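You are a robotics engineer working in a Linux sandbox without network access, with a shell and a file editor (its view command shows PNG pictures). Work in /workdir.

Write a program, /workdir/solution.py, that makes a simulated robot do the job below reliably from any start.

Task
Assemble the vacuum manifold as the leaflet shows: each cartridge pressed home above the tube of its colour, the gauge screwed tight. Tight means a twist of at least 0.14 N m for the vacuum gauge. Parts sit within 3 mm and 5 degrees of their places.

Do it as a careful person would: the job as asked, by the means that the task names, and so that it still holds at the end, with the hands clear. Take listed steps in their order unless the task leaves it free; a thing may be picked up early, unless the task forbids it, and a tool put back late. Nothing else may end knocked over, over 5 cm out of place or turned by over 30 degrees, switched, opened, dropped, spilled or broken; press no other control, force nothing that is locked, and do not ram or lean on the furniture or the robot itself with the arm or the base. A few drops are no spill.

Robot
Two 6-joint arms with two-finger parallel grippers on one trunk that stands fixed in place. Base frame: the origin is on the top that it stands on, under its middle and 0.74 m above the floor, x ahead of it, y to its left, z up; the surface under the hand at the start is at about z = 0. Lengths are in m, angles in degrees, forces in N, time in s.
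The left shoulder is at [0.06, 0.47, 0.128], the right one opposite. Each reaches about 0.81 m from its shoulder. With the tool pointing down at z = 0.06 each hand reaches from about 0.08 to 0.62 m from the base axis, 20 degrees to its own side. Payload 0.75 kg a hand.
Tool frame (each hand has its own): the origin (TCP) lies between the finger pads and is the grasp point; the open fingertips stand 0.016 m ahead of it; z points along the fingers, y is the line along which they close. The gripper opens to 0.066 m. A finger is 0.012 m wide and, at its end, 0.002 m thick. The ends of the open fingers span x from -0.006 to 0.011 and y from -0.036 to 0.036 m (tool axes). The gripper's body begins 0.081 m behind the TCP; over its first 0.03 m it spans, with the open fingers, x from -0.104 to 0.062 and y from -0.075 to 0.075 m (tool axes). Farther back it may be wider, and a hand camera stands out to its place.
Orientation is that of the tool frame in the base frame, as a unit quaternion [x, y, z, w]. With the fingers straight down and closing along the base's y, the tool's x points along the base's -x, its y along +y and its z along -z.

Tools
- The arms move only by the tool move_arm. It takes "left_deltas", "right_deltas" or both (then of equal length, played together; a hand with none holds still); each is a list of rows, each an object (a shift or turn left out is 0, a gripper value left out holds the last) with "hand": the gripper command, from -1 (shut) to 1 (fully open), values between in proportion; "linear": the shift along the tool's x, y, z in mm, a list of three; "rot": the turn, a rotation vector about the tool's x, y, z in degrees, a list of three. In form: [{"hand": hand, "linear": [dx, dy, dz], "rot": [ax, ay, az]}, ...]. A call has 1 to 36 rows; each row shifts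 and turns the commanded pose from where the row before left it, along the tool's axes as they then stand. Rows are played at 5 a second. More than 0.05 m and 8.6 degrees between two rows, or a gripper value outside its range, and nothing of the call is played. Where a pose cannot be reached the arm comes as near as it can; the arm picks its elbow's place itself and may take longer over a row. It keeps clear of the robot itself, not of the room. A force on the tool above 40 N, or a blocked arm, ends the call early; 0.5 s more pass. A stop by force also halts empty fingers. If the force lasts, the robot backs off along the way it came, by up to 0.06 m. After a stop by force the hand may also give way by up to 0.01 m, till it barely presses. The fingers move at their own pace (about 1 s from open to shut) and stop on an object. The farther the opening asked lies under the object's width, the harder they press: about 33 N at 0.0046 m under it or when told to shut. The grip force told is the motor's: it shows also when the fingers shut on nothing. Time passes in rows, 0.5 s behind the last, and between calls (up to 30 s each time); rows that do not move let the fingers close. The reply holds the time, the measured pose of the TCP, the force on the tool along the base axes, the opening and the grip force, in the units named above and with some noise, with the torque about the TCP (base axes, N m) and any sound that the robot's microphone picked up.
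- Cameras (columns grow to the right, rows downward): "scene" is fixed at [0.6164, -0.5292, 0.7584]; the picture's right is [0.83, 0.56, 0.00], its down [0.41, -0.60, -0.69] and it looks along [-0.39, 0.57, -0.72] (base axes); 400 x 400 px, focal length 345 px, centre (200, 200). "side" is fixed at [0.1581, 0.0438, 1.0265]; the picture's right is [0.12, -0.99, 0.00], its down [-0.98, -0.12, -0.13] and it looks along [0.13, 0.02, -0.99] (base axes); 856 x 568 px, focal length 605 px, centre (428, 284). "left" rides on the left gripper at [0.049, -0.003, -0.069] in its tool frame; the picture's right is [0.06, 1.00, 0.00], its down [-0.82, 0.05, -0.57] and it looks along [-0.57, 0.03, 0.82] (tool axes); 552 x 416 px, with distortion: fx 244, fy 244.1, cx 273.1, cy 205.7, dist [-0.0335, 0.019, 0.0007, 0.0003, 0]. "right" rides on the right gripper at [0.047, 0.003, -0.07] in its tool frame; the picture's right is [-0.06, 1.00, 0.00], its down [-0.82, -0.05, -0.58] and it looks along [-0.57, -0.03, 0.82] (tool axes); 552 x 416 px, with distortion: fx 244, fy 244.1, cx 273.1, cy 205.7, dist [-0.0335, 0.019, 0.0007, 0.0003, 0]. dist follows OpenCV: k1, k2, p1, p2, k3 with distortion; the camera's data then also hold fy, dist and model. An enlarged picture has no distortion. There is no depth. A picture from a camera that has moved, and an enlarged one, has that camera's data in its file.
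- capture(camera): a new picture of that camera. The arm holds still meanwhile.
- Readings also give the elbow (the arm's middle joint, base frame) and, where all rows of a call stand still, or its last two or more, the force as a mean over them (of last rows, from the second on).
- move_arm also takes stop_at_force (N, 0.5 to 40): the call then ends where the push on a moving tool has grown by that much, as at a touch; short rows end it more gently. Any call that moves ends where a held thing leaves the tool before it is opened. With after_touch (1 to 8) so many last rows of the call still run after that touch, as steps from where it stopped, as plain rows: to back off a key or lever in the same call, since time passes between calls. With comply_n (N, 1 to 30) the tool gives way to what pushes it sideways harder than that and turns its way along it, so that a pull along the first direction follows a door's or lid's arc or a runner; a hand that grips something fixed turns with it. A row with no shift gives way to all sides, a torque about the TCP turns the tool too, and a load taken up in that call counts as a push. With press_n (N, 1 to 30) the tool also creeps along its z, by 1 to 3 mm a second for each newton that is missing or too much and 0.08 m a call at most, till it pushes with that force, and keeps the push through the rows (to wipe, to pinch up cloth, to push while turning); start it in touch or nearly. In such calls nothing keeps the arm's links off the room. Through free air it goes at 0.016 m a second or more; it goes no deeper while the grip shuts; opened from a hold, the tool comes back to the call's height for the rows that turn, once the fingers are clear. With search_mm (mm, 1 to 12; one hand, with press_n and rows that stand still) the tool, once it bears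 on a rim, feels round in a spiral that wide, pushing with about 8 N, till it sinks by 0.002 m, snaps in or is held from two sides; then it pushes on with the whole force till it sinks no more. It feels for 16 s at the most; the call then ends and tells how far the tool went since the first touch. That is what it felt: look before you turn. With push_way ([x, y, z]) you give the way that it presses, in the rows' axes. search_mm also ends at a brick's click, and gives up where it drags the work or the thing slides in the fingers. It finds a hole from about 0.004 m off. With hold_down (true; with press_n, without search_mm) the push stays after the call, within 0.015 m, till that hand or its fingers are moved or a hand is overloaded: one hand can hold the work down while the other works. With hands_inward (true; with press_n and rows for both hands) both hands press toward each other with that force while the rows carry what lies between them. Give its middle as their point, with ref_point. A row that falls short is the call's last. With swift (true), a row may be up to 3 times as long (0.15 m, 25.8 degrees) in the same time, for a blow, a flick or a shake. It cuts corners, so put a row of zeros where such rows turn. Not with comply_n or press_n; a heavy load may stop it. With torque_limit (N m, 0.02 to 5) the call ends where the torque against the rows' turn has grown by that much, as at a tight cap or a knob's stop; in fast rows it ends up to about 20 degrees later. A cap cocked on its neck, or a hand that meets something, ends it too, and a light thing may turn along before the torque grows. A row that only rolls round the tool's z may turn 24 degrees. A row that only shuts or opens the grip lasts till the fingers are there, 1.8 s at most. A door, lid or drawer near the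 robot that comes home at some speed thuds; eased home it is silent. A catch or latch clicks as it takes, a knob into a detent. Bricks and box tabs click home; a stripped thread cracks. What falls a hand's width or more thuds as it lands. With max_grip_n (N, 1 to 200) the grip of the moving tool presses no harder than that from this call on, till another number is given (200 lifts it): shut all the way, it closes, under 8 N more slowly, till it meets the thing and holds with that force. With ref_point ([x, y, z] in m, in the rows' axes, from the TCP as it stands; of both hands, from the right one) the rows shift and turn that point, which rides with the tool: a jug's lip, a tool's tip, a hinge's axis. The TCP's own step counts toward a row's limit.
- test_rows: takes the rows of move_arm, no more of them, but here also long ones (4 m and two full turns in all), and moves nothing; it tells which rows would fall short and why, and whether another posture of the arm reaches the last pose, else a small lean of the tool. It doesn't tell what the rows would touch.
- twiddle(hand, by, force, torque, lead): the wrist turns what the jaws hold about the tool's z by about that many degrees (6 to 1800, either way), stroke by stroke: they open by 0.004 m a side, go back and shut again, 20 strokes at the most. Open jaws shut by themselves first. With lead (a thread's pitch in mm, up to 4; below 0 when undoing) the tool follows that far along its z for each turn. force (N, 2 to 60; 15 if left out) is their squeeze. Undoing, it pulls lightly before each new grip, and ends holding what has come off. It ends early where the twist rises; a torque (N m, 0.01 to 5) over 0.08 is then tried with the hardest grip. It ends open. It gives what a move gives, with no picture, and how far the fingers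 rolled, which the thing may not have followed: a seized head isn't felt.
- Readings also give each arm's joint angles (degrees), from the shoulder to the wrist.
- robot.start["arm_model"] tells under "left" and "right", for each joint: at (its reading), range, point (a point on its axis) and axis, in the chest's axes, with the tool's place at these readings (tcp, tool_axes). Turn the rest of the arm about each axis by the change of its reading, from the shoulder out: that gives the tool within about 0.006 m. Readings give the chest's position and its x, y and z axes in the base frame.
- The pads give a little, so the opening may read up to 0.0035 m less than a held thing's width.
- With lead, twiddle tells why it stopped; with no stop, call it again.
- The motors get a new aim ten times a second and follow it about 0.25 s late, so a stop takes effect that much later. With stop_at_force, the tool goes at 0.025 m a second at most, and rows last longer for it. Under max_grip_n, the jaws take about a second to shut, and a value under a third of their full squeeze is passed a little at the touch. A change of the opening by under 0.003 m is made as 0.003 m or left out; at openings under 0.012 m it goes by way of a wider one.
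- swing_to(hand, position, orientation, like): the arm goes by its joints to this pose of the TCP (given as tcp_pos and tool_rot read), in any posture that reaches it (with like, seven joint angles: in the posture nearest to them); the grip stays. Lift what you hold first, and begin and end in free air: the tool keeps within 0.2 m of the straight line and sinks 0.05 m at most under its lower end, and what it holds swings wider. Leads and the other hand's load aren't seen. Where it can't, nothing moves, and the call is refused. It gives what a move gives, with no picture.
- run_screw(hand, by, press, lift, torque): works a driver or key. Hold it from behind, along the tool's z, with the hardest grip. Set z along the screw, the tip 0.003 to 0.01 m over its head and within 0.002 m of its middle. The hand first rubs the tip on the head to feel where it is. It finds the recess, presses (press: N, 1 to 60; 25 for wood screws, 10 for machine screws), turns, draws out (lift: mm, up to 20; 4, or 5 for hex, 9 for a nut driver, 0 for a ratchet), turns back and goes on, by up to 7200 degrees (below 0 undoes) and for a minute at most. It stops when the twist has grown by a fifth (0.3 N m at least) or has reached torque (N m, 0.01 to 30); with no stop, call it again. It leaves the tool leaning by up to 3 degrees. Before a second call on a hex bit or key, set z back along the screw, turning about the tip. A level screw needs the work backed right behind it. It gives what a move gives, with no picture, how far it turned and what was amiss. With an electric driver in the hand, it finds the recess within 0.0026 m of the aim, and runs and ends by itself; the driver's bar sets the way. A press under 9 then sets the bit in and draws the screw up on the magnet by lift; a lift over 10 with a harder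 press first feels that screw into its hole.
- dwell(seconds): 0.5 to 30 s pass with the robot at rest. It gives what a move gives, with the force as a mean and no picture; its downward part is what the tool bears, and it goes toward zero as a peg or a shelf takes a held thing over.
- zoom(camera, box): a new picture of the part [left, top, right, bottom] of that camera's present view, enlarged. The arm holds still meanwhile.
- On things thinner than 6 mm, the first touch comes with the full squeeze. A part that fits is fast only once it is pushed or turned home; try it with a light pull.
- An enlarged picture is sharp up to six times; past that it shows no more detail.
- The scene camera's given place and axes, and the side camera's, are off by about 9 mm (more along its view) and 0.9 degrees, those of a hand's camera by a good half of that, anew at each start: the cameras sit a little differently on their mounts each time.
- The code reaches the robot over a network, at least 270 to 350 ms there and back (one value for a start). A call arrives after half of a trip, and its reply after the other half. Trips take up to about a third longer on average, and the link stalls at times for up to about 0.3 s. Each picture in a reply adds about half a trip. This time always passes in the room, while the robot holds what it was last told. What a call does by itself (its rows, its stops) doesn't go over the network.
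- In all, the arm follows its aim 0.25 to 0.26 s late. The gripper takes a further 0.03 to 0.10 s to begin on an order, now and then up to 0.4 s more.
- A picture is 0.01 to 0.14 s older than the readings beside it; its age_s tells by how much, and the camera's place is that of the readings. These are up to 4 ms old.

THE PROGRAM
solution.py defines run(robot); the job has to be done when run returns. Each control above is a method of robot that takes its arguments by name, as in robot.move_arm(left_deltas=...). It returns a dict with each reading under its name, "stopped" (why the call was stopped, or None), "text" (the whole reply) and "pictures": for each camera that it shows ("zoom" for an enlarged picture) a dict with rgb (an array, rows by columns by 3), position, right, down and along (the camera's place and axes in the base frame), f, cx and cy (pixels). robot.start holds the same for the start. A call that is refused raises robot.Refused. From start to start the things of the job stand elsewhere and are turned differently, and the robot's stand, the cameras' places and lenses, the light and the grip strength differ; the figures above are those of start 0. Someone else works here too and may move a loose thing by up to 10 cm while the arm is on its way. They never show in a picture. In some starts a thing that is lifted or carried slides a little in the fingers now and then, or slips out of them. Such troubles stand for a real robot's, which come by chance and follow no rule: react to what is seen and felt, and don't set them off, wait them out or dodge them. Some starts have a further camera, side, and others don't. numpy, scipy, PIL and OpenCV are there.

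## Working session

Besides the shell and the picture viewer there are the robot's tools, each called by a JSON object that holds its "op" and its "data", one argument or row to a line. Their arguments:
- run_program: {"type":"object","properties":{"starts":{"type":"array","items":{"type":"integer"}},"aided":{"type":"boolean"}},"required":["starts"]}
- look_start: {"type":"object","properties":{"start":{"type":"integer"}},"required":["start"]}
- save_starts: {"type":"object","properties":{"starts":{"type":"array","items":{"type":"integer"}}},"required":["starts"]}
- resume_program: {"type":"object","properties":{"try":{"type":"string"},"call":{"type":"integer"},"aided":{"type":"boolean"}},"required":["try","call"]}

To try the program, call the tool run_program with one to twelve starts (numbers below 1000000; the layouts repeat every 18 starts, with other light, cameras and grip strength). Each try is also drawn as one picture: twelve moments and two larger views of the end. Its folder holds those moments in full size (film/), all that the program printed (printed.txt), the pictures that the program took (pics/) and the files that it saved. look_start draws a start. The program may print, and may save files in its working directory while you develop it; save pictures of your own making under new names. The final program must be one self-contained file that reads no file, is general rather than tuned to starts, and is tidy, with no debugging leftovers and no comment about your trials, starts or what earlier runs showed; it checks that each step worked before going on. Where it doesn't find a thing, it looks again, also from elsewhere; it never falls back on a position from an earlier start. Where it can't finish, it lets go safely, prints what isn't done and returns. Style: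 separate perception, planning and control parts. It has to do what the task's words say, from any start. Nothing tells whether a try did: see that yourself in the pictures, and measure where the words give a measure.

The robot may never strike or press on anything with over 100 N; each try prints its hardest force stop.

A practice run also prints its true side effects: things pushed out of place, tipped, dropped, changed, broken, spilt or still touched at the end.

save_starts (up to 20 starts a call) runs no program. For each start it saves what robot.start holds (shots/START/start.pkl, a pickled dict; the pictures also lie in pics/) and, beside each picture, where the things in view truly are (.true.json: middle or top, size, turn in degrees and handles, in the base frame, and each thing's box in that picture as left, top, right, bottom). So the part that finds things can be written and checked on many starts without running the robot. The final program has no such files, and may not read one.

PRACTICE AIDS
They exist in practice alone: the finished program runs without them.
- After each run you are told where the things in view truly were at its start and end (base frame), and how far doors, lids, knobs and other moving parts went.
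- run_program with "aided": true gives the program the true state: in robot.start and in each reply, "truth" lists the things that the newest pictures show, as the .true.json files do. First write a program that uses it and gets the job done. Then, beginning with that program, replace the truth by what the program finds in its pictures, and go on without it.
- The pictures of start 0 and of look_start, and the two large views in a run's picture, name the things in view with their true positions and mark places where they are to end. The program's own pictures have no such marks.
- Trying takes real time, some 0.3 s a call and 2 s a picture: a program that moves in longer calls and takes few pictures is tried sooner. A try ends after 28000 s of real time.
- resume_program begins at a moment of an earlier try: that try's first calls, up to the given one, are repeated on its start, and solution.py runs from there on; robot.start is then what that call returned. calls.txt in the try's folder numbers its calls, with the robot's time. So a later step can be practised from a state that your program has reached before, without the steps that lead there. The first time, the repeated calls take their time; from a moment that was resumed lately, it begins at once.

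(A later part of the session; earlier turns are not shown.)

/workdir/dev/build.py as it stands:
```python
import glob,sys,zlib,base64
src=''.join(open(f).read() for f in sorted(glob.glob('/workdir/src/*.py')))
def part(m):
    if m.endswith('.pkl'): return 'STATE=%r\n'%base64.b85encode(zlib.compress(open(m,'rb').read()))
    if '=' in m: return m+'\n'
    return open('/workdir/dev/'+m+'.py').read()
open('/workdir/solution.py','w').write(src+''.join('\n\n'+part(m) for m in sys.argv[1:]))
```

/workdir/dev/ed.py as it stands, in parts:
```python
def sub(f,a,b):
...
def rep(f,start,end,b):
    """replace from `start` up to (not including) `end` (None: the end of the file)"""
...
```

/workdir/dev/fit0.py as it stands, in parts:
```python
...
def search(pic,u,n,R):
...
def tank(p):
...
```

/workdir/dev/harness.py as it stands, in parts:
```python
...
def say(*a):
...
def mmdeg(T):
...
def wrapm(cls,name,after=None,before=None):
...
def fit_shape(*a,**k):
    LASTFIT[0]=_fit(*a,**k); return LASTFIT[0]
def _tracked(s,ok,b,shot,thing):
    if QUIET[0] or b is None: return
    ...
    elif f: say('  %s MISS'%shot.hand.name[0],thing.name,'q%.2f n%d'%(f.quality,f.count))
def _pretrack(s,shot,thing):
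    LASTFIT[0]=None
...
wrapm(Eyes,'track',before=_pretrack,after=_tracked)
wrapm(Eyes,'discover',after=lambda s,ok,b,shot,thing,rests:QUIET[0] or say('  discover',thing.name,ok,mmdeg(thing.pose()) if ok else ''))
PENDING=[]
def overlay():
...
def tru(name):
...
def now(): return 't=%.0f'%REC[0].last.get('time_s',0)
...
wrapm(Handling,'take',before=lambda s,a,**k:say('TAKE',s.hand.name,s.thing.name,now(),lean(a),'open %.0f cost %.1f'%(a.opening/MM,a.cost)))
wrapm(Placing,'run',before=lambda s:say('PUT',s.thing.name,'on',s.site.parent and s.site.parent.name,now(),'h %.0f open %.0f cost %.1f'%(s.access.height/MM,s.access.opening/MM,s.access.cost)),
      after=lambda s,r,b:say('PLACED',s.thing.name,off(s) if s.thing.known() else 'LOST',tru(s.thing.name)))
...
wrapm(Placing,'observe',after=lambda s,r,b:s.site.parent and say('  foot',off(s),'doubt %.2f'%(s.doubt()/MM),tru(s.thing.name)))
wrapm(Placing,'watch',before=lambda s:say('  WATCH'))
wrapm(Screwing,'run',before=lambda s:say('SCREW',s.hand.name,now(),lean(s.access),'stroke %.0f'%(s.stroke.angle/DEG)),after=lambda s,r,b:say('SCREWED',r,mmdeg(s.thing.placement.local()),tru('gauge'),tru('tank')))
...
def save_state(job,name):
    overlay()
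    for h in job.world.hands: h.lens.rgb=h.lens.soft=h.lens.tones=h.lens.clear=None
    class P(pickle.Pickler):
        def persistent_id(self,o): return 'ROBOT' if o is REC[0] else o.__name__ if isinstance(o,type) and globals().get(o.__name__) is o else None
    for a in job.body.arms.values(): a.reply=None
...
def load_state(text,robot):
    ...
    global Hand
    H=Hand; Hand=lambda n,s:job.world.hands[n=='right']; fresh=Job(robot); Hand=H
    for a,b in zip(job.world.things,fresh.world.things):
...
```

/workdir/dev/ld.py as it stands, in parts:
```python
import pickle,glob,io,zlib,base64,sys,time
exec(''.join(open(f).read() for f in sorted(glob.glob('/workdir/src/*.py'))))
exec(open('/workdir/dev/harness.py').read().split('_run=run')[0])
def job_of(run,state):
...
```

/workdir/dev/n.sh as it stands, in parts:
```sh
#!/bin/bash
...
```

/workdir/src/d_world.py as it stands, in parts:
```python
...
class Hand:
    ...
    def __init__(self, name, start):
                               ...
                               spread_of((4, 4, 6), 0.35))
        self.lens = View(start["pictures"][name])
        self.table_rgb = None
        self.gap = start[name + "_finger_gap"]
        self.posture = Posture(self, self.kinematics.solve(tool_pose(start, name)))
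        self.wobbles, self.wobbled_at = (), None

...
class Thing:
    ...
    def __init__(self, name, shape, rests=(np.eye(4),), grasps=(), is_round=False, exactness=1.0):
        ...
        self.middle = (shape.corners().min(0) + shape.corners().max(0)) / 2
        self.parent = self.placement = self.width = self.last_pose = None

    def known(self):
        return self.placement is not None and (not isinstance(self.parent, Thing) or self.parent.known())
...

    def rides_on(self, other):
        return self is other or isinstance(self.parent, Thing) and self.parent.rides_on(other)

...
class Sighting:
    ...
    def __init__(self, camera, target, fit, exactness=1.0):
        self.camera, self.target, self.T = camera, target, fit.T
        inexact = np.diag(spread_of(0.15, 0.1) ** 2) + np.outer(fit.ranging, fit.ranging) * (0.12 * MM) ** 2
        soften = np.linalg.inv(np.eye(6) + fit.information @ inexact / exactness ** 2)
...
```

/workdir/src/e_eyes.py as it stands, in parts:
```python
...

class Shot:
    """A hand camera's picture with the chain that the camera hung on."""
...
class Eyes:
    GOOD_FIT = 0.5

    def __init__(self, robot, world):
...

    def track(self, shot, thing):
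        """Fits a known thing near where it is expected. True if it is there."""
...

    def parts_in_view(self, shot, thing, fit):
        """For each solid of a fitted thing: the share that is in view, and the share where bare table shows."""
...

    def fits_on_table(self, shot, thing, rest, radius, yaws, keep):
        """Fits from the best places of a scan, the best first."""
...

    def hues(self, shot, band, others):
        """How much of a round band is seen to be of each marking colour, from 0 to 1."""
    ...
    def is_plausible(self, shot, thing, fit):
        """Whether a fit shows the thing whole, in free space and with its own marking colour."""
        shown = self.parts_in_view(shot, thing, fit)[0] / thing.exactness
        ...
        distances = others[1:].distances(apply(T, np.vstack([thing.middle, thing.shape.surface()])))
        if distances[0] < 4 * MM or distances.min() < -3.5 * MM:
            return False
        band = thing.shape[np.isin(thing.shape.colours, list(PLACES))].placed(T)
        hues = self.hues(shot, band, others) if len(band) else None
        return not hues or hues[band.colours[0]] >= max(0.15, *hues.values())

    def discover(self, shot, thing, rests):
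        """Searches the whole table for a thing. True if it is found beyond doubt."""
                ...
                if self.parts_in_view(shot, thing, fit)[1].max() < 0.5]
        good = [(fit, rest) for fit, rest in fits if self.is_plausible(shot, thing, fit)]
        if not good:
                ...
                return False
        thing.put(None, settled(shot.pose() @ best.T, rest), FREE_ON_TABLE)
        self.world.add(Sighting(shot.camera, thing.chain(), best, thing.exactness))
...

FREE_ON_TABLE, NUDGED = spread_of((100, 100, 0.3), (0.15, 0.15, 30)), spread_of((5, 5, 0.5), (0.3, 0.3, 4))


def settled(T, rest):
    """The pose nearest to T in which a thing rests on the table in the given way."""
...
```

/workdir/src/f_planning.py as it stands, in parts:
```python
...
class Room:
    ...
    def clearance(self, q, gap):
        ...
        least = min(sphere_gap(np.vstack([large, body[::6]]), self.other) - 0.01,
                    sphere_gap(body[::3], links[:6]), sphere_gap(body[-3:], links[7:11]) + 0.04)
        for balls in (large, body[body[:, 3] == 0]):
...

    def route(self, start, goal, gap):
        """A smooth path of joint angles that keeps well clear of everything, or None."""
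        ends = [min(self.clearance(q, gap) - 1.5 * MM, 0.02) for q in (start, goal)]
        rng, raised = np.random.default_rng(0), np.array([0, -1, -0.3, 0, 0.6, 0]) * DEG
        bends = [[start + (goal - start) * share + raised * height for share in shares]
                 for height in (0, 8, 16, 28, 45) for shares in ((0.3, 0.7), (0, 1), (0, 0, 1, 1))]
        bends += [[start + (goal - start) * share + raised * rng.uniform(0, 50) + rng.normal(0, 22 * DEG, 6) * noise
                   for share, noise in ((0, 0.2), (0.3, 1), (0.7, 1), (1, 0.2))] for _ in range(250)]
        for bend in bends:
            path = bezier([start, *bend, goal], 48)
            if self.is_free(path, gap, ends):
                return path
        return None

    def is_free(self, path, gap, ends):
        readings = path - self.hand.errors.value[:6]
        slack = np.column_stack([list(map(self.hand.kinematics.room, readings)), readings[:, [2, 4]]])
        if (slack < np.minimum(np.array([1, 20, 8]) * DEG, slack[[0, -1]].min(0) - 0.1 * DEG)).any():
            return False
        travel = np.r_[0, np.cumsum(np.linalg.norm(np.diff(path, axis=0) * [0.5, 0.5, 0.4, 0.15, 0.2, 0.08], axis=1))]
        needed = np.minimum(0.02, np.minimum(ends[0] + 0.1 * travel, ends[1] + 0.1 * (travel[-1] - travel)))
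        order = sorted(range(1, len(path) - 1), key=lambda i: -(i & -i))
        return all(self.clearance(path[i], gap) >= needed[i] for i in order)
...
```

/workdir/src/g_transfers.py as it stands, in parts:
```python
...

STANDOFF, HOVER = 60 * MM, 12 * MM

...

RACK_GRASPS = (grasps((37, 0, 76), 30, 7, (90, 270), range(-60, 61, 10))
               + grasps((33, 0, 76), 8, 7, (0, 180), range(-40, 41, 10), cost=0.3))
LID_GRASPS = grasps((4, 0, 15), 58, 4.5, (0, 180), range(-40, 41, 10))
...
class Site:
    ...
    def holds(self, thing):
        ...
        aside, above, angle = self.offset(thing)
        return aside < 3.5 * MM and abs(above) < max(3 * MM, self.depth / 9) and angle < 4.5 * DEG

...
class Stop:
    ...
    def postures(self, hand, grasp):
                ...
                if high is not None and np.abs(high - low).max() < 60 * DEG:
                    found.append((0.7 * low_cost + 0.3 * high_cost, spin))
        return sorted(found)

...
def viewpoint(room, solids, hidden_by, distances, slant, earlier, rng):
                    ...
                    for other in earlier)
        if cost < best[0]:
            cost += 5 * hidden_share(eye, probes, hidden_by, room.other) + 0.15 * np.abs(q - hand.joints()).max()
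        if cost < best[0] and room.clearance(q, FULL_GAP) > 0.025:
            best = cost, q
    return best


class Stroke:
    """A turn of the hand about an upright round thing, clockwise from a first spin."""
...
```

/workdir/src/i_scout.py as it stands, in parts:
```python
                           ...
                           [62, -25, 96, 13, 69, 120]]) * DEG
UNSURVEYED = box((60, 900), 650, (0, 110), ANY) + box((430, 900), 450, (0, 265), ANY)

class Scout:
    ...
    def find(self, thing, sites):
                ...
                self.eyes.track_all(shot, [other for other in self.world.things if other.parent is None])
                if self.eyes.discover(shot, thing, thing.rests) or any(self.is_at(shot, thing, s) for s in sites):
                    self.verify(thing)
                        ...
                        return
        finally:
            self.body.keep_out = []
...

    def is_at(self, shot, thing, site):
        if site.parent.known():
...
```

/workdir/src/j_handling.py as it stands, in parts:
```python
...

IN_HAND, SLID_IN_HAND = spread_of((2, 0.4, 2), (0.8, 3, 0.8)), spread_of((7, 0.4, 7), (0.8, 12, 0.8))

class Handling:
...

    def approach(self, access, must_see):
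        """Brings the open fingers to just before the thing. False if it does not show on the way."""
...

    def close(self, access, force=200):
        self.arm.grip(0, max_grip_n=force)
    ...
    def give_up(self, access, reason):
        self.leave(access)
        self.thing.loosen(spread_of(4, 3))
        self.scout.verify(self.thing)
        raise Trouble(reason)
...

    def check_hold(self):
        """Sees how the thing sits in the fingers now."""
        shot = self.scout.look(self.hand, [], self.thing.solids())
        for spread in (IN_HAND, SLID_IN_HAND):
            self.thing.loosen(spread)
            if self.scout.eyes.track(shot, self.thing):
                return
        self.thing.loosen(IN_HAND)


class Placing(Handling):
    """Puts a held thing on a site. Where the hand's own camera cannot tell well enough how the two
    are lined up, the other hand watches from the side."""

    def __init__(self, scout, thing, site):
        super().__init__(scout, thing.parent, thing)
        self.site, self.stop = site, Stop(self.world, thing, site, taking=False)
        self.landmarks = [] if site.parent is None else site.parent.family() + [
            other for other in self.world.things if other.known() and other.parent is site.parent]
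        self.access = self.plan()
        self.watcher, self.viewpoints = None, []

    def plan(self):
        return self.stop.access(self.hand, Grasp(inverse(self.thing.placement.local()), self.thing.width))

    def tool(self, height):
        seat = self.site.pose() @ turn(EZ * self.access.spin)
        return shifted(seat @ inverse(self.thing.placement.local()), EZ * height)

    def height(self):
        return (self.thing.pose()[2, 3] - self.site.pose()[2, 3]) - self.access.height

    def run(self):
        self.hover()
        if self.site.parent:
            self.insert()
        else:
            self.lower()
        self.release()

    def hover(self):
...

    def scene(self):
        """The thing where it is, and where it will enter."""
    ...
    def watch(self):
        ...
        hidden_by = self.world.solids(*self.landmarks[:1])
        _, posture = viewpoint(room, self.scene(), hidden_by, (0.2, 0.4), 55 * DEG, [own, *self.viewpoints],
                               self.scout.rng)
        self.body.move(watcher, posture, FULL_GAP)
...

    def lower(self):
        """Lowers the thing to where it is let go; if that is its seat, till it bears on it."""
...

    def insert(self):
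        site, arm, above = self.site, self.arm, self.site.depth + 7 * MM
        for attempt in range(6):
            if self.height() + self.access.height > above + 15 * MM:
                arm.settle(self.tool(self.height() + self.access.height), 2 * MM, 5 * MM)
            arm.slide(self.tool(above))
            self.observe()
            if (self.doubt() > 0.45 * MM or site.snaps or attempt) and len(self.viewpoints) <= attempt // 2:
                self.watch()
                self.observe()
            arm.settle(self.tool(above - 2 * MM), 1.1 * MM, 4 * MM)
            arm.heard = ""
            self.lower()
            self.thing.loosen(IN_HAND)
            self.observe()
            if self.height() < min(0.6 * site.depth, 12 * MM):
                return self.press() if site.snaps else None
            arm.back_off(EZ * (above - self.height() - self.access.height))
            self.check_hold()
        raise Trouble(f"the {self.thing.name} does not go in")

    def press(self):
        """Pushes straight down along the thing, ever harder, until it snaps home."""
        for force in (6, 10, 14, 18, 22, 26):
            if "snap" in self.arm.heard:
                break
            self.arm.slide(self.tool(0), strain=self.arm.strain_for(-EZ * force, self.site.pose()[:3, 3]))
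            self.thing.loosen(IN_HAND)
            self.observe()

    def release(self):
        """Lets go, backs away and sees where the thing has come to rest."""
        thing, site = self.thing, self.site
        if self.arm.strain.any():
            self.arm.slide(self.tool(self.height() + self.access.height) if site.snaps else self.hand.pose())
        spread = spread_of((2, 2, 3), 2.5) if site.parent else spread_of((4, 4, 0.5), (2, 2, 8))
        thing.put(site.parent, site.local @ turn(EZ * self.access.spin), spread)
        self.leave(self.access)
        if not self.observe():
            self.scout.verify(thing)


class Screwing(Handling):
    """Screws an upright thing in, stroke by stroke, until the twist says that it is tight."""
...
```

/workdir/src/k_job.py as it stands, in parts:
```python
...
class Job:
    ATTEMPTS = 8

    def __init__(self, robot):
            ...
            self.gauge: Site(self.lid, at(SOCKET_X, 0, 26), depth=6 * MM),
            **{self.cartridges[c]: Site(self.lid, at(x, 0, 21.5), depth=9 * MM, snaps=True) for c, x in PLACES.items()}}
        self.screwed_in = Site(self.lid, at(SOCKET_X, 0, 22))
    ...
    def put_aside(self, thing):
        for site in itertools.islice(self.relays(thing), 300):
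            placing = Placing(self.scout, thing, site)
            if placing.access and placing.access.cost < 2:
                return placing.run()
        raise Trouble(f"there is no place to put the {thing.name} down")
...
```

```bash
cd /workdir; export OMP_NUM_THREADS=1 OPENBLAS_NUM_THREADS=1; cp -r src src_bak_024; cat dev/ed.py; python3 - <<'E'
exec(open('dev/ed.py').read())
rep('f','    def route(self','    def is_free','''    def route(self, start, goal, gap):
        """A smooth path of joint angles that keeps well clear of everything, or None."""
        ends = [min(self.clearance(q, gap) - 1.5 * MM, 0.02) for q in (start, goal)]
        for bend in self.bends(start, goal, gap):
            path = bezier([start, *bend, goal], 48)
            if self.is_free(path, gap, ends):
                return path
        return None

    def bends(self, start, goal, gap):
        """Control points for a route: plain arcs first, then random ones that lead away from what is near."""
        rng, raised = np.random.default_rng(0), np.array([0, -1, -0.3, 0, 0.6, 0]) * DEG
        for height, shares in itertools.product((0, 8, 16, 28, 45), ((0.3, 0.7), (0, 1), (0, 0, 1, 1))):
            yield [start + (goal - start) * share + raised * height for share in shares]
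        away = [unit([self.clearance(q + nudge, gap) - self.clearance(q, gap) for nudge in np.eye(6) * DEG])
                for q in (start, goal)]
        for size in np.linspace(0.3, 1.2, 600):
            yield [start + (goal - start) * share + size * (
                raised * rng.uniform(0, 50) + (away[share > 0.5] * rng.uniform(0, 40) + rng.normal(0, noise, 6)) * DEG)
                for share, noise in ((0, 4), (0.3, 22), (0.7, 22), (1, 4))]

''')
sub('f','''sphere_gap(body[::3], links[:6]), sphere_gap(body[-3:], links[7:11]) + 0.04)''','''sphere_gap(body, links[:1]) - 0.016, sphere_gap(body[::3], links[1:6]),
                    sphere_gap(body[-3:], links[7:11]) + 0.04)''')
E
python3 dev/r1.py | tail -6; cat > dev/r2.py <<'E'
exec(open('/workdir/dev/ld.py').read())
job,L=job_of('024_start2','red_cartridge')
for col in (YELLOW,BLUE):
    c=job.cartridges[col]; t=time.time(); p=plan_transfer(job.world,c,job.sites[c],job.relays(c)); a=p[1]
    print(p[0],a.hand.name,lean(a),a.cost,a.hand.kinematics.solve(a.tool(c.pose()))/DEG,p[2].parent,time.time()-t)
E
python3 dev/r2.py
```

```text
def sub(f,a,b):
    import glob
    p=glob.glob('/workdir/src/%s*.py'%f)[0] if len(f)==1 else '/workdir/'+f
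    s=open(p).read(); assert s.count(a)==1,(f,a,s.count(a)); open(p,'w').write(s.replace(a,b))
def rep(f,start,end,b):
    """replace from `start` up to (not including) `end` (None: the end of the file)"""
    import glob
    p=glob.glob('/workdir/src/%s*.py'%f)[0] if len(f)==1 else '/workdir/'+f
    s=open(p).read(); assert s.count(start)==1,(f,start,s.count(start)); i=s.index(start); j=len(s) if end is None else s.index(end,i+1)
    open(p,'w').write(s[:i]+b+s[j:])
0.011928696082531304 0.011811065146561543 True 0.7348926067352295
0.012200945449032968 0.011811065146561543 True 0.14030790328979492
0.012379446223786367 0.011811065146561543 True 0.17863774299621582
0.012647705774418122 0.011811065146561543 True 0.14507150650024414
0.011631981255406182 0.011811065146561543 True 0.07879996299743652
0.012378527533902325 0.011811065146561543 True 0.018508434295654297
0.7062502116007208 right lean 90 0.0011112840951663786 [ 85.3 -11.4 147.    0.9  46.9  13.7] <__main__.Thing object at 0x7fedad4ec050> 0.08831071853637695
0.3240952443527502 right lean 60 0.10745873165848402 [ 37.1  26.5  98.3  33.8  46.1 -82.3] <__main__.Thing object at 0x7fedad4ec050> 0.05848240852355957
```

```bash
cd /workdir; export OMP_NUM_THREADS=1 OPENBLAS_NUM_THREADS=1; python3 - <<'E'
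exec(open('dev/ed.py').read())
# --- world
sub('d','''        self.lens = View(start["pictures"][name])
''','''        self.lens = View(start["pictures"][name])
        for hull in finger_hulls(FULL_GAP, 2 * MM):
            self.lens.cover(apply(inverse(self.mount.T), hull))
''')
sub('d','''        self.parent = self.placement = self.width = self.last_pose = None
''','''        self.parent = self.placement = self.width = self.last_pose = None
        self.failed_grips = []
''')
sub('d','''        self.camera, self.target, self.T = camera, target, fit.T
''','''        self.camera, self.target, self.T, self.quality = camera, target, fit.T, fit.quality
''')
# --- eyes
sub('e','    GOOD_FIT = 0.5\n','    GOOD_FIT, SURE_FIT = 0.5, 0.6\n')
rep('e','    def track(self','    def parts_in_view','''    def sight(self, shot, thing):
        """A sighting of a known thing near where it is expected, or None."""
        guess, covariance = self.world.expect(shot.camera, thing.chain())
        if inverse(guess)[:3, 3] @ guess[2, :3] > thing.shape.halves.max():
            return None
        doubt = np.sqrt(np.trace(covariance[:3, :3]))
        if doubt > 0.012 and thing.parent is None:
            yaws = np.arange(-15, 16, 3) * DEG
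            fit = next(iter(self.fits_on_table(shot, thing, thing.pose(), 0.015 + 2 * doubt, yaws, keep=1)), None)
        else:
            fit = fit_shape(shot.view, self.outliner(shot.view, thing, thing.pose()), guess, covariance, self.rng,
                            leniency=0.6)
        if fit is None or fit.quality < self.GOOD_FIT:
            return None
        sighting = Sighting(shot.camera, thing.chain(), fit, thing.exactness)
        return sighting if self.world.surprise(sighting) < 6 else None

    def track(self, shot, thing, good=GOOD_FIT):
        """Fits a known thing to a picture. True if it is where it was expected."""
        if thing not in shot.seen and thing.known():
            sighting = self.sight(shot, thing)
            if sighting and sighting.quality >= good:
                self.world.add(sighting)
                shot.seen.add(thing)
        return thing in shot.seen

    def track_all(self, shot, things):
        """Tracks things. Where none shows of those that stand together, they may have been nudged."""
        for thing in things:
            self.track(shot, thing)
        for root in [thing for thing in things if thing.known() and thing.parent is None]:
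            group, placement = [thing for thing in things if thing.rides_on(root)], root.placement
            if not shot.seen.intersection(group):
                root.loosen(NUDGED)
                if not any([self.track(shot, thing, self.SURE_FIT) for thing in group]):
                    root.placement = placement

    def choose(self, shot, thing, places):
        """Puts a thing at that (parent, placement) which the picture shows best. False if it shows none clearly."""
        best, quality = (thing.parent, thing.placement, None), self.SURE_FIT
        for thing.parent, thing.placement in places:
            sighting = self.sight(shot, thing)
            if sighting and sighting.quality > quality:
                best, quality = (thing.parent, thing.placement, sighting), sighting.quality
        thing.parent, thing.placement, sighting = best
        if sighting:
            self.world.add(sighting)
            shot.seen.add(thing)
        return sighting is not None

''')
# --- planning
sub('g','''                    found.append((0.7 * low_cost + 0.3 * high_cost, spin))
''','''                    failures = sum(np.less(apart(T, failed), (0.03, 25 * DEG)).all() for failed in self.thing.failed_grips)
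                    found.append((0.7 * low_cost + 0.3 * high_cost + 0.6 * failures ** 2, spin))
''')
sub('g','''        if cost < best[0]:
            cost += 5 * hidden_share(eye, probes, hidden_by, room.other) + 0.15 * np.abs(q - hand.joints()).max()
''','''        if cost < best[0]:
            framed = hand.lens.shows(hand.lens.project(apply(inverse(T @ hand.mount.T), corners))).mean()
            cost += 4 * (1 - framed) + 0.15 * np.abs(q - hand.joints()).max()
        if cost < best[0]:
            cost += 5 * hidden_share(eye, probes, hidden_by, room.other)
''')
sub('g','''class Stroke:''','''def next_aim(misses):
    """Where to aim a thing at its site, given its poses there when it did not go in. The likeliest
    place for the mouth is near, not where it has been tried, and away from an end that stayed up."""
    grid = np.mgrid[-5:5.1:0.5, -5:5.1:0.5].reshape(2, -1).T * MM
    chance = 1 / (1 + (grid ** 2).sum(1) / (2 * MM) ** 2) ** 2
    for T in misses:
        chance *= 1 - 0.7 * (np.linalg.norm(grid - T[:2, 3], axis=1) < PLAY)
        if np.linalg.norm(T[:2, 2]) > np.sin(2.5 * DEG):
            chance *= 1 - 0.8 * ((grid - T[:2, 3]) @ T[:2, 2] < 0)
    return np.r_[grid[np.argmax((cdist(grid, grid) < PLAY) @ chance)], 0]


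class Stroke:''')
sub('g','STANDOFF, HOVER = 60 * MM, 12 * MM','STANDOFF, HOVER, PLAY = 60 * MM, 12 * MM, 1.6 * MM')
sub('g','RACK_GRASPS = (grasps((37, 0, 76), 30, 7, (90, 270), range(-60, 61, 10))\n               + grasps((33, 0, 76), 8, 7,','RACK_GRASPS = (grasps((37, 0, 76), 30, 4, (90, 270), range(-60, 61, 10))\n               + grasps((33, 0, 76), 8, 4,') if 0 else None
# --- handling
sub('j','SLID_IN_HAND = spread_of((2, 0.4, 2), (0.8, 3, 0.8)), spread_of((7, 0.4, 7), (0.8, 12, 0.8))','SLID_IN_HAND = spread_of((2, 0.4, 2), (0.8, 3, 0.8)), spread_of((7, 1, 7), (5, 12, 2))')
rep('j','    def approach(self','    def close(self','''    def approach(self, access, blind=False):
        """Brings the open fingers to just before the thing. False if it does not show on the way."""
        thing, arm = self.thing, self.arm
        self.body.travel(self.hand, self.hand.kinematics.solve(access.tool(thing.pose(), STANDOFF)), access.opening)
        if not (self.look(close=False).seen or self.look().seen or blind):
            return False
        arm.slide(access.tool(thing.pose(), 22 * MM))
        if not (self.look().seen or blind):
            arm.slide(access.tool(thing.pose(), STANDOFF))
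            return False
        return True

    def reach(self, access):
        """Brings the open fingers round the thing. If it does not show, it is first looked at from elsewhere."""
        thing, arm, before = self.thing, self.arm, self.thing.pose()
        if not self.approach(access):
            self.scout.verify(thing.family()[0])
            if not thing.known() or apart(before, thing.pose())[0] > 8 * MM:
                raise Trouble(f"the {thing.name} is not where it was")
            self.approach(access, blind=True)
        arm.settle(access.tool(thing.pose(), 20 * MM), 1.6 * MM, 6 * MM)
        arm.slide(access.tool(thing.pose()), pace=0.2)
        arm.settle(access.tool(thing.pose()), 1.6 * MM, 1.8 * MM)
        if apart(self.hand.pose(), access.tool(thing.pose()))[0] > 4 * MM:
            self.give_up(access, f"the fingers did not get round the {thing.name}")

''')
sub('j','''        self.leave(access)
        self.thing.loosen(spread_of(4, 3))
''','''        self.thing.failed_grips.append(access.tool(self.thing.pose()))
        self.leave(access)
        self.thing.loosen(spread_of(4, 3))
''')
rep('j','    def check_hold(self','    def scene(self','''    def check_hold(self):
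        """Sees how the thing sits in the fingers now. It may have slid, or swung about the pads."""
        thing, hand, eyes = self.thing, self.hand, self.scout.eyes
        thing.loosen(IN_HAND)
        if not eyes.track(eyes.shoot(hand, thing.solids()), thing):
            held = pose(-PAD) @ thing.placement.local()
            eyes.choose(eyes.shoot(hand), thing, [
                (hand, Placement(pose(PAD) @ turn(EY * swing * DEG) @ held, SLID_IN_HAND, PAD))
                for swing in range(-100, 101, 20)])


class Placing(Handling):
    """Puts a held thing on a site. Where the hand's own camera cannot tell well enough how the two
    are lined up, the other hand watches from the side."""

    def __init__(self, scout, thing, site):
        super().__init__(scout, thing.parent, thing)
        self.site, self.stop = site, Stop(self.world, thing, site, taking=False)
        self.landmarks = [] if site.parent is None else site.parent.family() + [
            other for other in self.world.things if other.known() and site.parent in other.family()[:-1]]
        self.watcher, self.viewpoints = None, []
        self.plan()

    def plan(self):
        self.held = self.thing.placement.local()
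        self.access = self.stop.access(self.hand, Grasp(inverse(self.held), self.thing.width))

    def tool(self, height, aim=(0, 0, 0)):
        seat = self.site.pose() @ pose(aim) @ turn(EZ * self.access.spin)
        return shifted(seat @ inverse(self.thing.placement.local()), EZ * height)

    def height(self):
        return self.thing.pose()[2, 3] - self.site.pose()[2, 3]

    def run(self):
        self.hover()
        if self.site.parent:
            self.insert()
        if self.site.snaps:
            self.press()
        else:
            self.lower()
        self.release()

    def hover(self):
        """Carries the thing to above its site, and makes sure that the site is still there."""
        self.body.travel(self.hand, self.hand.kinematics.solve(self.tool(self.stop.lift + 6 * MM)))
        self.keep_plan()
        seen = self.scout.look(self.hand, self.landmarks).seen
        while self.landmarks and not seen.intersection(self.landmarks):
            if len(self.viewpoints) == 3:
                self.landmarks[0].lose()
                raise Trouble(f"the {self.landmarks[0].name} is not where it was")
            seen = self.watch()

    def keep_plan(self):
        """Looks at the hold, and plans anew if it has changed."""
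        self.check_hold()
        slid, turned = apart(self.held @ pose(self.thing.middle), self.thing.placement.local() @ pose(self.thing.middle))
        if slid > 3 * MM or turned > 4 * DEG and not self.thing.is_round or angle_between(
                self.held[:3, 2], self.thing.placement.local()[:3, 2]) > 4 * DEG:
            self.arm.back_off(EZ * max(self.stop.lift + 0.015 - self.height(), 0.005))
            self.plan()
            if self.access is None:
                raise Trouble(f"the {self.thing.name} has shifted in the fingers")
            self.body.move(self.hand, self.hand.kinematics.solve(self.tool(self.stop.lift + 6 * MM)))

''')
sub('j','''        _, posture = viewpoint(room, self.scene(), hidden_by, (0.2, 0.4), 55 * DEG, [own, *self.viewpoints],
                               self.scout.rng)''','''        distances, slant = ((0.2, 0.4), 55 * DEG) if self.thing.is_round else ((0.25, 0.45), 45 * DEG)
        _, posture = viewpoint(room, self.scene(), hidden_by, distances, slant, [own, *self.viewpoints], self.scout.rng)''')
rep('j','    def lower(self','class Screwing','''    def insert(self):
        """Tries the mouth lightly until the thing is in it, aiming a little elsewhere after each miss."""
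        above, misses = self.site.depth + 7 * MM, []
        while len(misses) < 10:
            aim = next_aim([inverse(self.site.pose()) @ follow(chain)[0] for chain in misses])
            self.line_up(above, aim, views=min(len(misses) // 2 + bool(misses or self.site.snaps), 4))
            self.arm.heard = ""
            self.go_down(max(self.site.depth - 11 * MM, self.access.height), aim)
            self.thing.loosen(IN_HAND)
            if not self.observe():
                self.check_hold()
            if self.is_in():
                return
            misses.append(self.thing.chain())
            self.arm.back_off(EZ * (above + self.slope() - self.height()))
            self.keep_plan()
        raise Trouble(f"the {self.thing.name} does not go in")

    def line_up(self, height, aim, views):
        """Holds the thing over its site, with at least so many side views, and more while in doubt."""
        if self.height() > height + 15 * MM:
            self.arm.settle(self.tool(self.height()), 2 * MM, 5 * MM)
        self.arm.slide(self.tool(height, aim))
        seen = self.observe()
        while len(self.viewpoints) < max(views, 3 * (not seen), int(min(self.doubt() / (0.42 * MM), 2))):
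            self.watch()
            seen |= self.observe()
        if not seen:
            raise Trouble(f"the {self.thing.name} does not show in the fingers")
        self.arm.settle(self.tool(height - 2 * MM, aim), 1.1 * MM, 4 * MM)

    def slope(self):
        """How much higher the highest corner of the thing's foot is than its middle."""
        return 0 if self.thing.is_round else np.abs(self.thing.pose()[2, :2]) @ self.thing.shape.halves.max(0)[:2]

    def is_in(self):
        return self.height() + self.slope() < 0.98 * self.site.depth - 2 * MM or "snap" in self.arm.heard

    def go_down(self, height, aim=(0, 0, 0)):
        """Lowers the thing to a height; to its seat, till it bears on it."""
        self.arm.slide(self.tool(height, aim), pace=0.2, strain=0)
        if height == 0:
            self.arm.slide(self.tool(0, aim), strain=self.arm.strain_for(-3 * EZ, self.site.pose()[:3, 3]))

    def lower(self):
        """Lowers the thing in stages to where it is let go, unless it is held up on the way."""
        way = self.height() - self.access.height
        for height in self.access.height + np.arange(np.ceil((way - 4 * MM) / 0.03))[::-1] * 0.028:
            self.go_down(height)
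            if self.height() > height + 11 * MM:
                self.arm.back_off(EZ * (self.stop.lift - self.height()))
                raise Trouble(f"the {self.thing.name} is held up on its way down")

    def press(self):
        """Pushes straight down along the thing, ever harder, until it snaps home."""
        for force in (6, 10, 14, 18, 22, 26):
            if "snap" in self.arm.heard:
                break
            self.arm.slide(self.tool(0), strain=self.arm.strain_for(-EZ * force, self.site.pose()[:3, 3]))
            self.thing.loosen(IN_HAND)
            self.observe()

    def release(self):
        """Lets go, backs away and sees where the thing has come to rest."""
        thing, site = self.thing, self.site
        if self.arm.strain.any():
            self.arm.slide(self.tool(self.height()) if site.snaps else self.hand.pose())
        spread = spread_of((2, 2, 3), 2.5) if site.parent else spread_of((4, 4, 0.5), (2, 2, 8))
        thing.put(site.parent, site.local @ turn(EZ * self.access.spin), spread)
        self.leave(self.access)
        if not self.observe():
            self.scout.verify(thing)


''')
sub('k','depth=9 * MM, snaps=True','depth=9.6 * MM, snaps=True')
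sub('dev/harness.py','h.lens.rgb=h.lens.soft=h.lens.tones=h.lens.clear=None','h.lens.rgb=h.lens.soft=h.lens.tones=None')
sub('dev/harness.py',"def _tracked(s,ok,b,shot,thing):","def _tracked(s,ok,b,shot,thing,*a):")
sub('dev/harness.py',"def _pretrack(s,shot,thing):","def _pretrack(s,shot,thing,*a):")
sub('dev/harness.py',"PENDING=[]","wrapm(Eyes,'choose',after=lambda s,ok,b,shot,thing,places:say('  choose',thing.name,ok,mmdeg(thing.placement.local()) if ok else '',tru(thing.name)))\nPENDING=[]")
sub('dev/harness.py',"wrapm(Placing,'watch'","wrapm(Placing,'is_in',after=lambda s,r,b:say('  IN' if r else '  NOT IN','%.1f + %.1f'%(s.height()/MM,s.slope()/MM)))\nwrapm(Placing,'watch'")
sub('dev/harness.py',"    H=Hand; Hand=","    for h in job.world.hands:\n        if h.lens.clear is None: h.lens=Hand(h.name,dict(robot.start,arm_model=ARM)).lens if 0 else h.lens; h.lens.clear=np.ones(h.lens.size[::-1],np.uint8)\n    H=Hand; Hand=")
E
python3 - <<'E'
import glob
exec(''.join(open(f).read() for f in sorted(glob.glob('/workdir/src/*.py'))))
np.set_printoptions(precision=1,suppress=True)
m=[]
for i in range(10):
    a=next_aim(m); print(a/MM,end=' '); m.append(pose(a))
print(); print(next_aim([pose((0,0,0),rotation(EY*-5*DEG))])/MM)
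E
```

```text
[0. 0. 0.] [-1.  0.  0.] [1.5 0.  0. ] [-0.5 -2.   0. ] [-0.5  2.   0. ] [-3.  0.  0.] [ 1.5 -1.5  0. ] [2. 2. 0.] [-1.5  2.5  0. ] [-2.  -2.5  0. ] 
[-1.5  0.   0. ]
```

```bash
cd /workdir; dev/n.sh 020_start4 23 60 | cut -c1-150 | head -40; grep -h -E "TROUBLE|HEARD|FIND" runs/024_start[0356]/notes.txt runs/02[123]*/notes.txt | cut -c1-120 | grep -v snap | head -20
```

```text
 23 STATE survey
 23 TAKE left rack t=61 lean 0 open 52 cost 0.0
 28   slide 43: off [-1.   0.2 -0.5] 0.5° F [0.6 0.6 4. ]
 29   l MISS rack q0.05 n237
 30   slide 4: off [0.1 0.4 0.1] 0.3° F [0.  0.3 3.8]
 31   slide 18: off [-0.8  0.4 -0. ] 0.3° F [-0.5 -0.1  4.6]
 32   grip 0 -> 0.0 25.1
 33   grip 52 -> 51.7 0.1
 34   slide 60: off [ 0.7 -0.6 -1.6] 0.3° F [ 1.6  0.7 -4.6]
 34 VERIFY rack t=99
 36   l MISS rack q0.04 n244
 38   l MISS rack q0.02 n239
 40   l MISS rack q0.02 n235
 40 TROUBLE the fingers did not close on the rack
 40 FIND rack t=110
 41   slide 59: off [ 0.  -0.8 -0.1] 0.5° F [ 0.7 -1.8 -5.2]
 43   discover rack True [268.3 312.5  -0.2] [ 0.   0.  32.9]
 43 TAKE left rack t=116 lean 0 open 52 cost 0.0
 46   slide 40: off [0.3 0.  1.6] 0.5° F [1.1 0.2 4. ]
 48   slide 6: off [-0.5 -0.3 -1.1] 0.1° F [0.2 1.9 4.1]
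 49   slide 1: off [-0.7  0.6 -0.2] 0.4° F [ 1.  -0.8 -3.2]
 50   slide 18: off [-0.5  0.1  0.3] 0.3° F [1.2 0.2 3.1]
 51   grip 0 -> 29.3 33.0
 52   slide 32: off [-0.1 -0.2 -2.2] 0.3° F [ 2.  -1.3 -6.8]
 53 PUT rack on tank t=134 h 0 open 44 cost 0.0
 54    STOPPED: stopped in row 7 (left hand): the held thing left the tool; the commanded pose is now the measured one
 54 TROUBLE the rack slipped out of the fingers
 54 FIND rack t=138
 56   l see yellow cartridge q0.51 n66 moved [-0.3 -1.  -1.5] [-0.1  0.2 -0. ]
 56   discover rack False 
 56   l MISS rack q0.20 n128
 58   l MISS red cartridge q0.48 n59
 58   l see yellow cartridge q0.58 n66 moved [-1.2  0.4  0.3] [ 0.  -0.1  0.6]
 58   discover rack False 
 58   l MISS rack q0.23 n86
257 TROUBLE the red cartridge is not where it was
257 FIND red cartridge t=611
 34 TROUBLE the rack is not where it was
 34 FIND rack t=101
130 TROUBLE the lid is not where it was
130 FIND lid t=292
242 TROUBLE the red tube does not sit in its place
147 TROUBLE the way is out of reach
151 TROUBLE the way is out of reach
155 TROUBLE the way is out of reach
155 TROUBLE the way is out of reach
```

```bash
cd /workdir; export OMP_NUM_THREADS=1 OPENBLAS_NUM_THREADS=1; python3 - <<'E'
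exec(open('dev/ed.py').read())
rep('e','    def fits_on_table(self','    def hues','''    def fits_around(self, shot, thing, rest, radius, yaws, keep, spread):
        """Fits from the best places of a scan around a pose, the best first."""
        camera, fits = shot.pose(), []
        middle = apply(rest, thing.middle)[:2]
        for place in scan(shot.view, camera, thing.shape, shifted(rest, -np.r_[middle, 0]), middle, radius, yaws, keep):
            placement = Placement(place, spread, apply(place, thing.middle))
            guess, covariance = self.world.expect(shot.camera, (placement,))
            sight, up = unit(inverse(guess)[:3, 3] - thing.middle), place[2, :3]
            pinned = np.zeros((6, 6))
            pinned[:3, :3] = (np.eye(3) - np.outer(sight, sight)) / (3 * MM + spread[2] / 2) ** 2
            pinned[3:, 3:] = np.outer(up, up) / (4 * DEG + spread[3] / 2) ** 2
            covariance = np.linalg.inv(np.linalg.inv(covariance) + pinned)
            outliner = self.outliner(shot.view, thing, place)
            fit = fit_shape(shot.view, outliner, guess, covariance, self.rng)
            if fit and spread is PROPPED:
                fit = fit_shape(shot.view, outliner, fit.T, covariance / 4, self.rng)
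            fits.append(fit)
        return sorted(filter(None, fits), key=lambda fit: -fit.quality)

''')
sub('e','''            fit = next(iter(self.fits_on_table(shot, thing, thing.pose(), 0.015 + 2 * doubt, yaws, keep=1)), None)
''','''            fits = self.fits_around(shot, thing, thing.pose(), 0.015 + 2 * doubt, yaws, 1, FREE_ON_TABLE)
            fit = fits[0] if fits else None
''')
sub('e','''        if distances[0] < 4 * MM or distances.min() < -3.5 * MM:
            return False
''','''        if distances[0] < 4 * MM or distances.min() < -3.5 * MM:
            return False
        if others.distances(apply(T, thing.shape.surface())).min() > 8 * MM:
            return False
''')
sub('e','"""Whether a fit shows the thing whole, in free space and with its own marking colour."""','"""Whether a fit shows the thing whole, resting on something, in free space and with its own colour."""')
rep('e','    def discover(self','        good = [','''    def discover(self, shot, thing, rests, radius=1.0, spread=FREE_ON_TABLE):
        """Searches for a thing that lies as in one of these poses, within a radius of it and turned in any way.
        True if it is found beyond doubt."""
        yaws = np.arange(0, 360, 10 if thing.is_round else 5) * DEG
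        fits = [(fit, rest) for rest in rests for fit in self.fits_around(shot, thing, rest, radius, yaws, 3, spread)
                if self.parts_in_view(shot, thing, fit)[1].max() < 0.5]
''')
sub('e','settled(shot.pose() @ best.T, rest), FREE_ON_TABLE)','settled(shot.pose() @ best.T, rest), spread)')
sub('e','''

FREE_ON_TABLE, NUDGED = spread_of((100, 100, 0.3), (0.15, 0.15, 30)), spread_of((5, 5, 0.5), (0.3, 0.3, 4))
''','')
sub('e','''class Shot:''','''FREE_ON_TABLE, PROPPED = spread_of((100, 100, 0.3), (0.15, 0.15, 30)), spread_of((100, 100, 10), (9, 9, 30))
NUDGED = spread_of((5, 5, 0.5), (0.3, 0.3, 4))


class Shot:''')
rep('i','                if self.eyes.discover(shot, thing, thing.rests) or','        finally:','''                if self.recognise(shot, thing, sites):
                    self.verify(thing)
                    if thing.known():
                        return
''')
rep('i','    def is_at(self',None,'''    def recognise(self, shot, thing, sites):
        """Whether a lost thing shows on the table, at one of these sites, or propped on something where it fell."""
        places = [(site.parent, Placement(site.local, spread_of((2, 2, 4), 3))) for site in sites if site.parent.known()]
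        if self.eyes.discover(shot, thing, thing.rests) or self.eyes.choose(shot, thing, places):
            return True
        if thing.last_pose is None or not thing.grasps:
            return False
        rests = [shifted(rest, (*thing.last_pose[:2, 3], level)) for rest in thing.rests for level in LEVELS]
        return self.eyes.discover(shot, thing, rests, 0.15, PROPPED)
''')
sub('i','UNSURVEYED = ','LEVELS = np.array([10, 32, 56, 80, 104, 120]) * MM\nUNSURVEYED = ')
sub('g','''        return aside < 3.5 * MM and abs(above) < max(3 * MM, self.depth / 9) and angle < 4.5 * DEG''','''        return aside < 3.5 * MM and abs(above) + thing.slope() / 2 < max(3 * MM, self.depth / 9) and angle < 4.5 * DEG''')
sub('d','''    def rides_on(self''','''    def slope(self):
        """How much higher the highest corner of the foot is than its middle."""
        return 0 if self.is_round else np.abs(self.pose()[2, :2]) @ self.shape.halves.max(0)[:2]

    def rides_on(self''')
rep('j','    def slope(self','    def is_in','')
sub('j','self.height() + self.slope() <','self.height() + self.thing.slope() <')
sub('j','above + self.slope() -','above + self.thing.slope() -')
sub('dev/harness.py','s.slope()','s.thing.slope()')
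sub('dev/harness.py','shot,thing,rests:QUIET[0]','shot,thing,rests,*a:QUIET[0]')
sub('j','''    def run(self):
        self.hover()
''','''    def run(self):
        if self.access is None:
            raise Trouble(f"the {self.thing.name} cannot be put in its place as it is held")
        self.hover()
''')
sub('dev/harness.py',"wrapm(Placing,'run',before=lambda s:say(","wrapm(Placing,'run',before=lambda s:s.access and say(")
sub('k','''        placing = Placing(self.scout, thing, site)
        placing.run() if placing.access else self.put_aside(thing)
''','''        try:
            Placing(self.scout, thing, site).run()
        except Trouble:
            if isinstance(thing.parent, Hand) and self.tank.known():
                self.put_aside(thing)
            raise
''')
sub('k','ATTEMPTS = 8','ATTEMPTS = 10')
E
grep -n "fits_on_table\|discover(" -r src dev/*.py | cut -c1-140; python3 dev/u14.py 2>&1 | tail -14 | cut -c1-200
```

```text
src/e_eyes.py:213:    def discover(self, shot, thing, rests, radius=1.0, spread=FREE_ON_TABLE):
src/i_scout.py:56:                            self.eyes.discover(shot, thing, thing.rests[:1])
src/i_scout.py:100:        if self.eyes.discover(shot, thing, thing.rests) or self.eyes.choose(shot, thing, places):
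src/i_scout.py:105:        return self.eyes.discover(shot, thing, rests, 0.15, PROPPED)
dev/u14.py:2:_fot=Eyes.fits_on_table
dev/u14.py:5:Eyes.fits_on_table=fot
dev/u14.py:18:                if not th.known() and job.scout.eyes.discover(shot,th,th.rests[:1]): how[th]=(k,[(float(a),b) for a,b in job.s
dev/u2.py:17:            if not th.known(): t0=time.process_time(); print(k,'discover',th.name,job.eyes.discover(shot,th),round(time.process
dev/u6.py:16:            fits=job.eyes.fits_on_table(shot,th,rest,0.01,np.arange(0,360,10)*DEG,2)
dev/v9.py:11:    sh=Shot2(v,cam); t=time.time(); ok=job.scout.eyes.discover(sh,job.rack,job.rack.rests)
dev/v9.py:14:        fits=job.scout.eyes.fits_on_table(sh,job.rack,shifted(rest,np.r_[TABLE_AREA.mean(0),0]),1,np.arange(0,360,5)*DEG,3)
Traceback (most recent call last):
  File "/workdir/dev/u14.py", line 2, in <module>
    _fot=Eyes.fits_on_table
         ^^^^^^^^^^^^^^^^^^
AttributeError: type object 'Eyes' has no attribute 'fits_on_table'
```

```bash
cd /workdir; export OMP_NUM_THREADS=1 OPENBLAS_NUM_THREADS=1; sed -i 's/fits_on_table/fits_around/g' dev/u14.py; sed -n 3,4p dev/u14.py; timeout 500 python3 dev/u14.py 2>&1 | tail -14 | cut -c1-160
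```

```text
def fot(self,shot,thing,rest,radius,*a,**k):
    f=_fot(self,shot,thing,rest,radius,*a,**k); self.last=[(round(x.quality,2),int(yaw_of(shot.pose()@x.T)/DEG)) for x in f]; return f
    rack [ 1.4   0.19 -0.03] -1.1 n 5 (3, [(0.78, 34), (0.61, -145), (0.29, -146)])
    tank [-5.29 -1.27 -0.11] -0.4 n 10 (3, [(0.7, -6), (0.45, 173), (0.19, -6)])
    leaflet [-6.11 -6.49  0.09] -1.0 n 9 (1, [(0.75, -85), (0.39, 159), (0.04, -38)])
    red cartridge [-8.8  -0.27 -0.09] 0.0 n 2 (8, [(0.54, -59), (0.33, 108), (0.11, -98)])
    blue cartridge [-6.47 -4.42 -0.16] 0.0 n 8 (0, [(0.65, 113), (0.42, -58), (0.4, 65)])
47 9s
    tank [-0.77 -0.26 -0.08] -0.1 n 10 (0, [(0.62, -22), (0.39, 157), (0.14, -22)])
50 7s
    lid [ 5.84  0.66 -0.07] -0.3 n 4 (3, [(0.7, 117), (0.39, -62), (0.38, 69)])
    stand [-0.99 -0.58  0.09] -1.1 n 9 (0, [(0.74, -78), (0.54, 101), (0.27, 101)])
    rack [ 3.73 -3.85 -0.39] -0.8 n 8 (0, [(0.84, 67), (0.54, -112), (0.53, -112)])
    tank [ 1.51 -2.45  0.26] -0.8 n 10 (0, [(0.57, 9), (0.44, -170), (0.15, -170)])
    leaflet [ 1.79 -6.53  0.24] -0.7 n 10 (0, [(0.7, -94), (0.31, 139), (0.27, 85)])
    yellow cartridge [ 3.76 -2.31  0.14] 0.0 n 6 (1, [(0.66, 161), (0.54, -17), (0.12, 3)])
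```

```bash
cd /workdir; cat > dev/sum.py <<'E'
import sys,re,glob,collections
for d in sorted(sum([glob.glob('/workdir/runs/%s*'%a) for a in sys.argv[1:]],[]),key=lambda d:(d.split('_')[0],int(d.split('start')[-1]))):
    try: lines=open(d+'/notes.txt').read().split('\n')
    except OSError: print(d,'no notes'); continue
    cur=''; miss=collections.Counter(); ev=[]
    for l in lines:
        m=re.match(r'\s*\d+ PUT (.*) on (\w+)',l)
        if m: cur=m.group(1); ev+=['relay '+cur] if m.group(2) in('None','stand') else []
        if 'NOT IN' in l: miss[cur]+=1
        if re.search('TROUBLE|Traceback|HEARD (?!snap)',l) or 'STOPPED' in l and 'torque grew' not in l or 'SCREWED False' in l: ev.append(re.sub(r'\s+',' ',l.replace('TROUBLE ','').replace('the ',''))[:70])
        if 'VERIFY' in l: ev.append('v'+l.split()[0])
    print(d.split('/')[-1],lines[-2].strip(),open(d+'/printed.txt').read().strip()[-100:],'| misses',dict(miss),'|','; '.join(ev[:14]))
E
python3 dev/build.py harness
```

```text
(no output)
```

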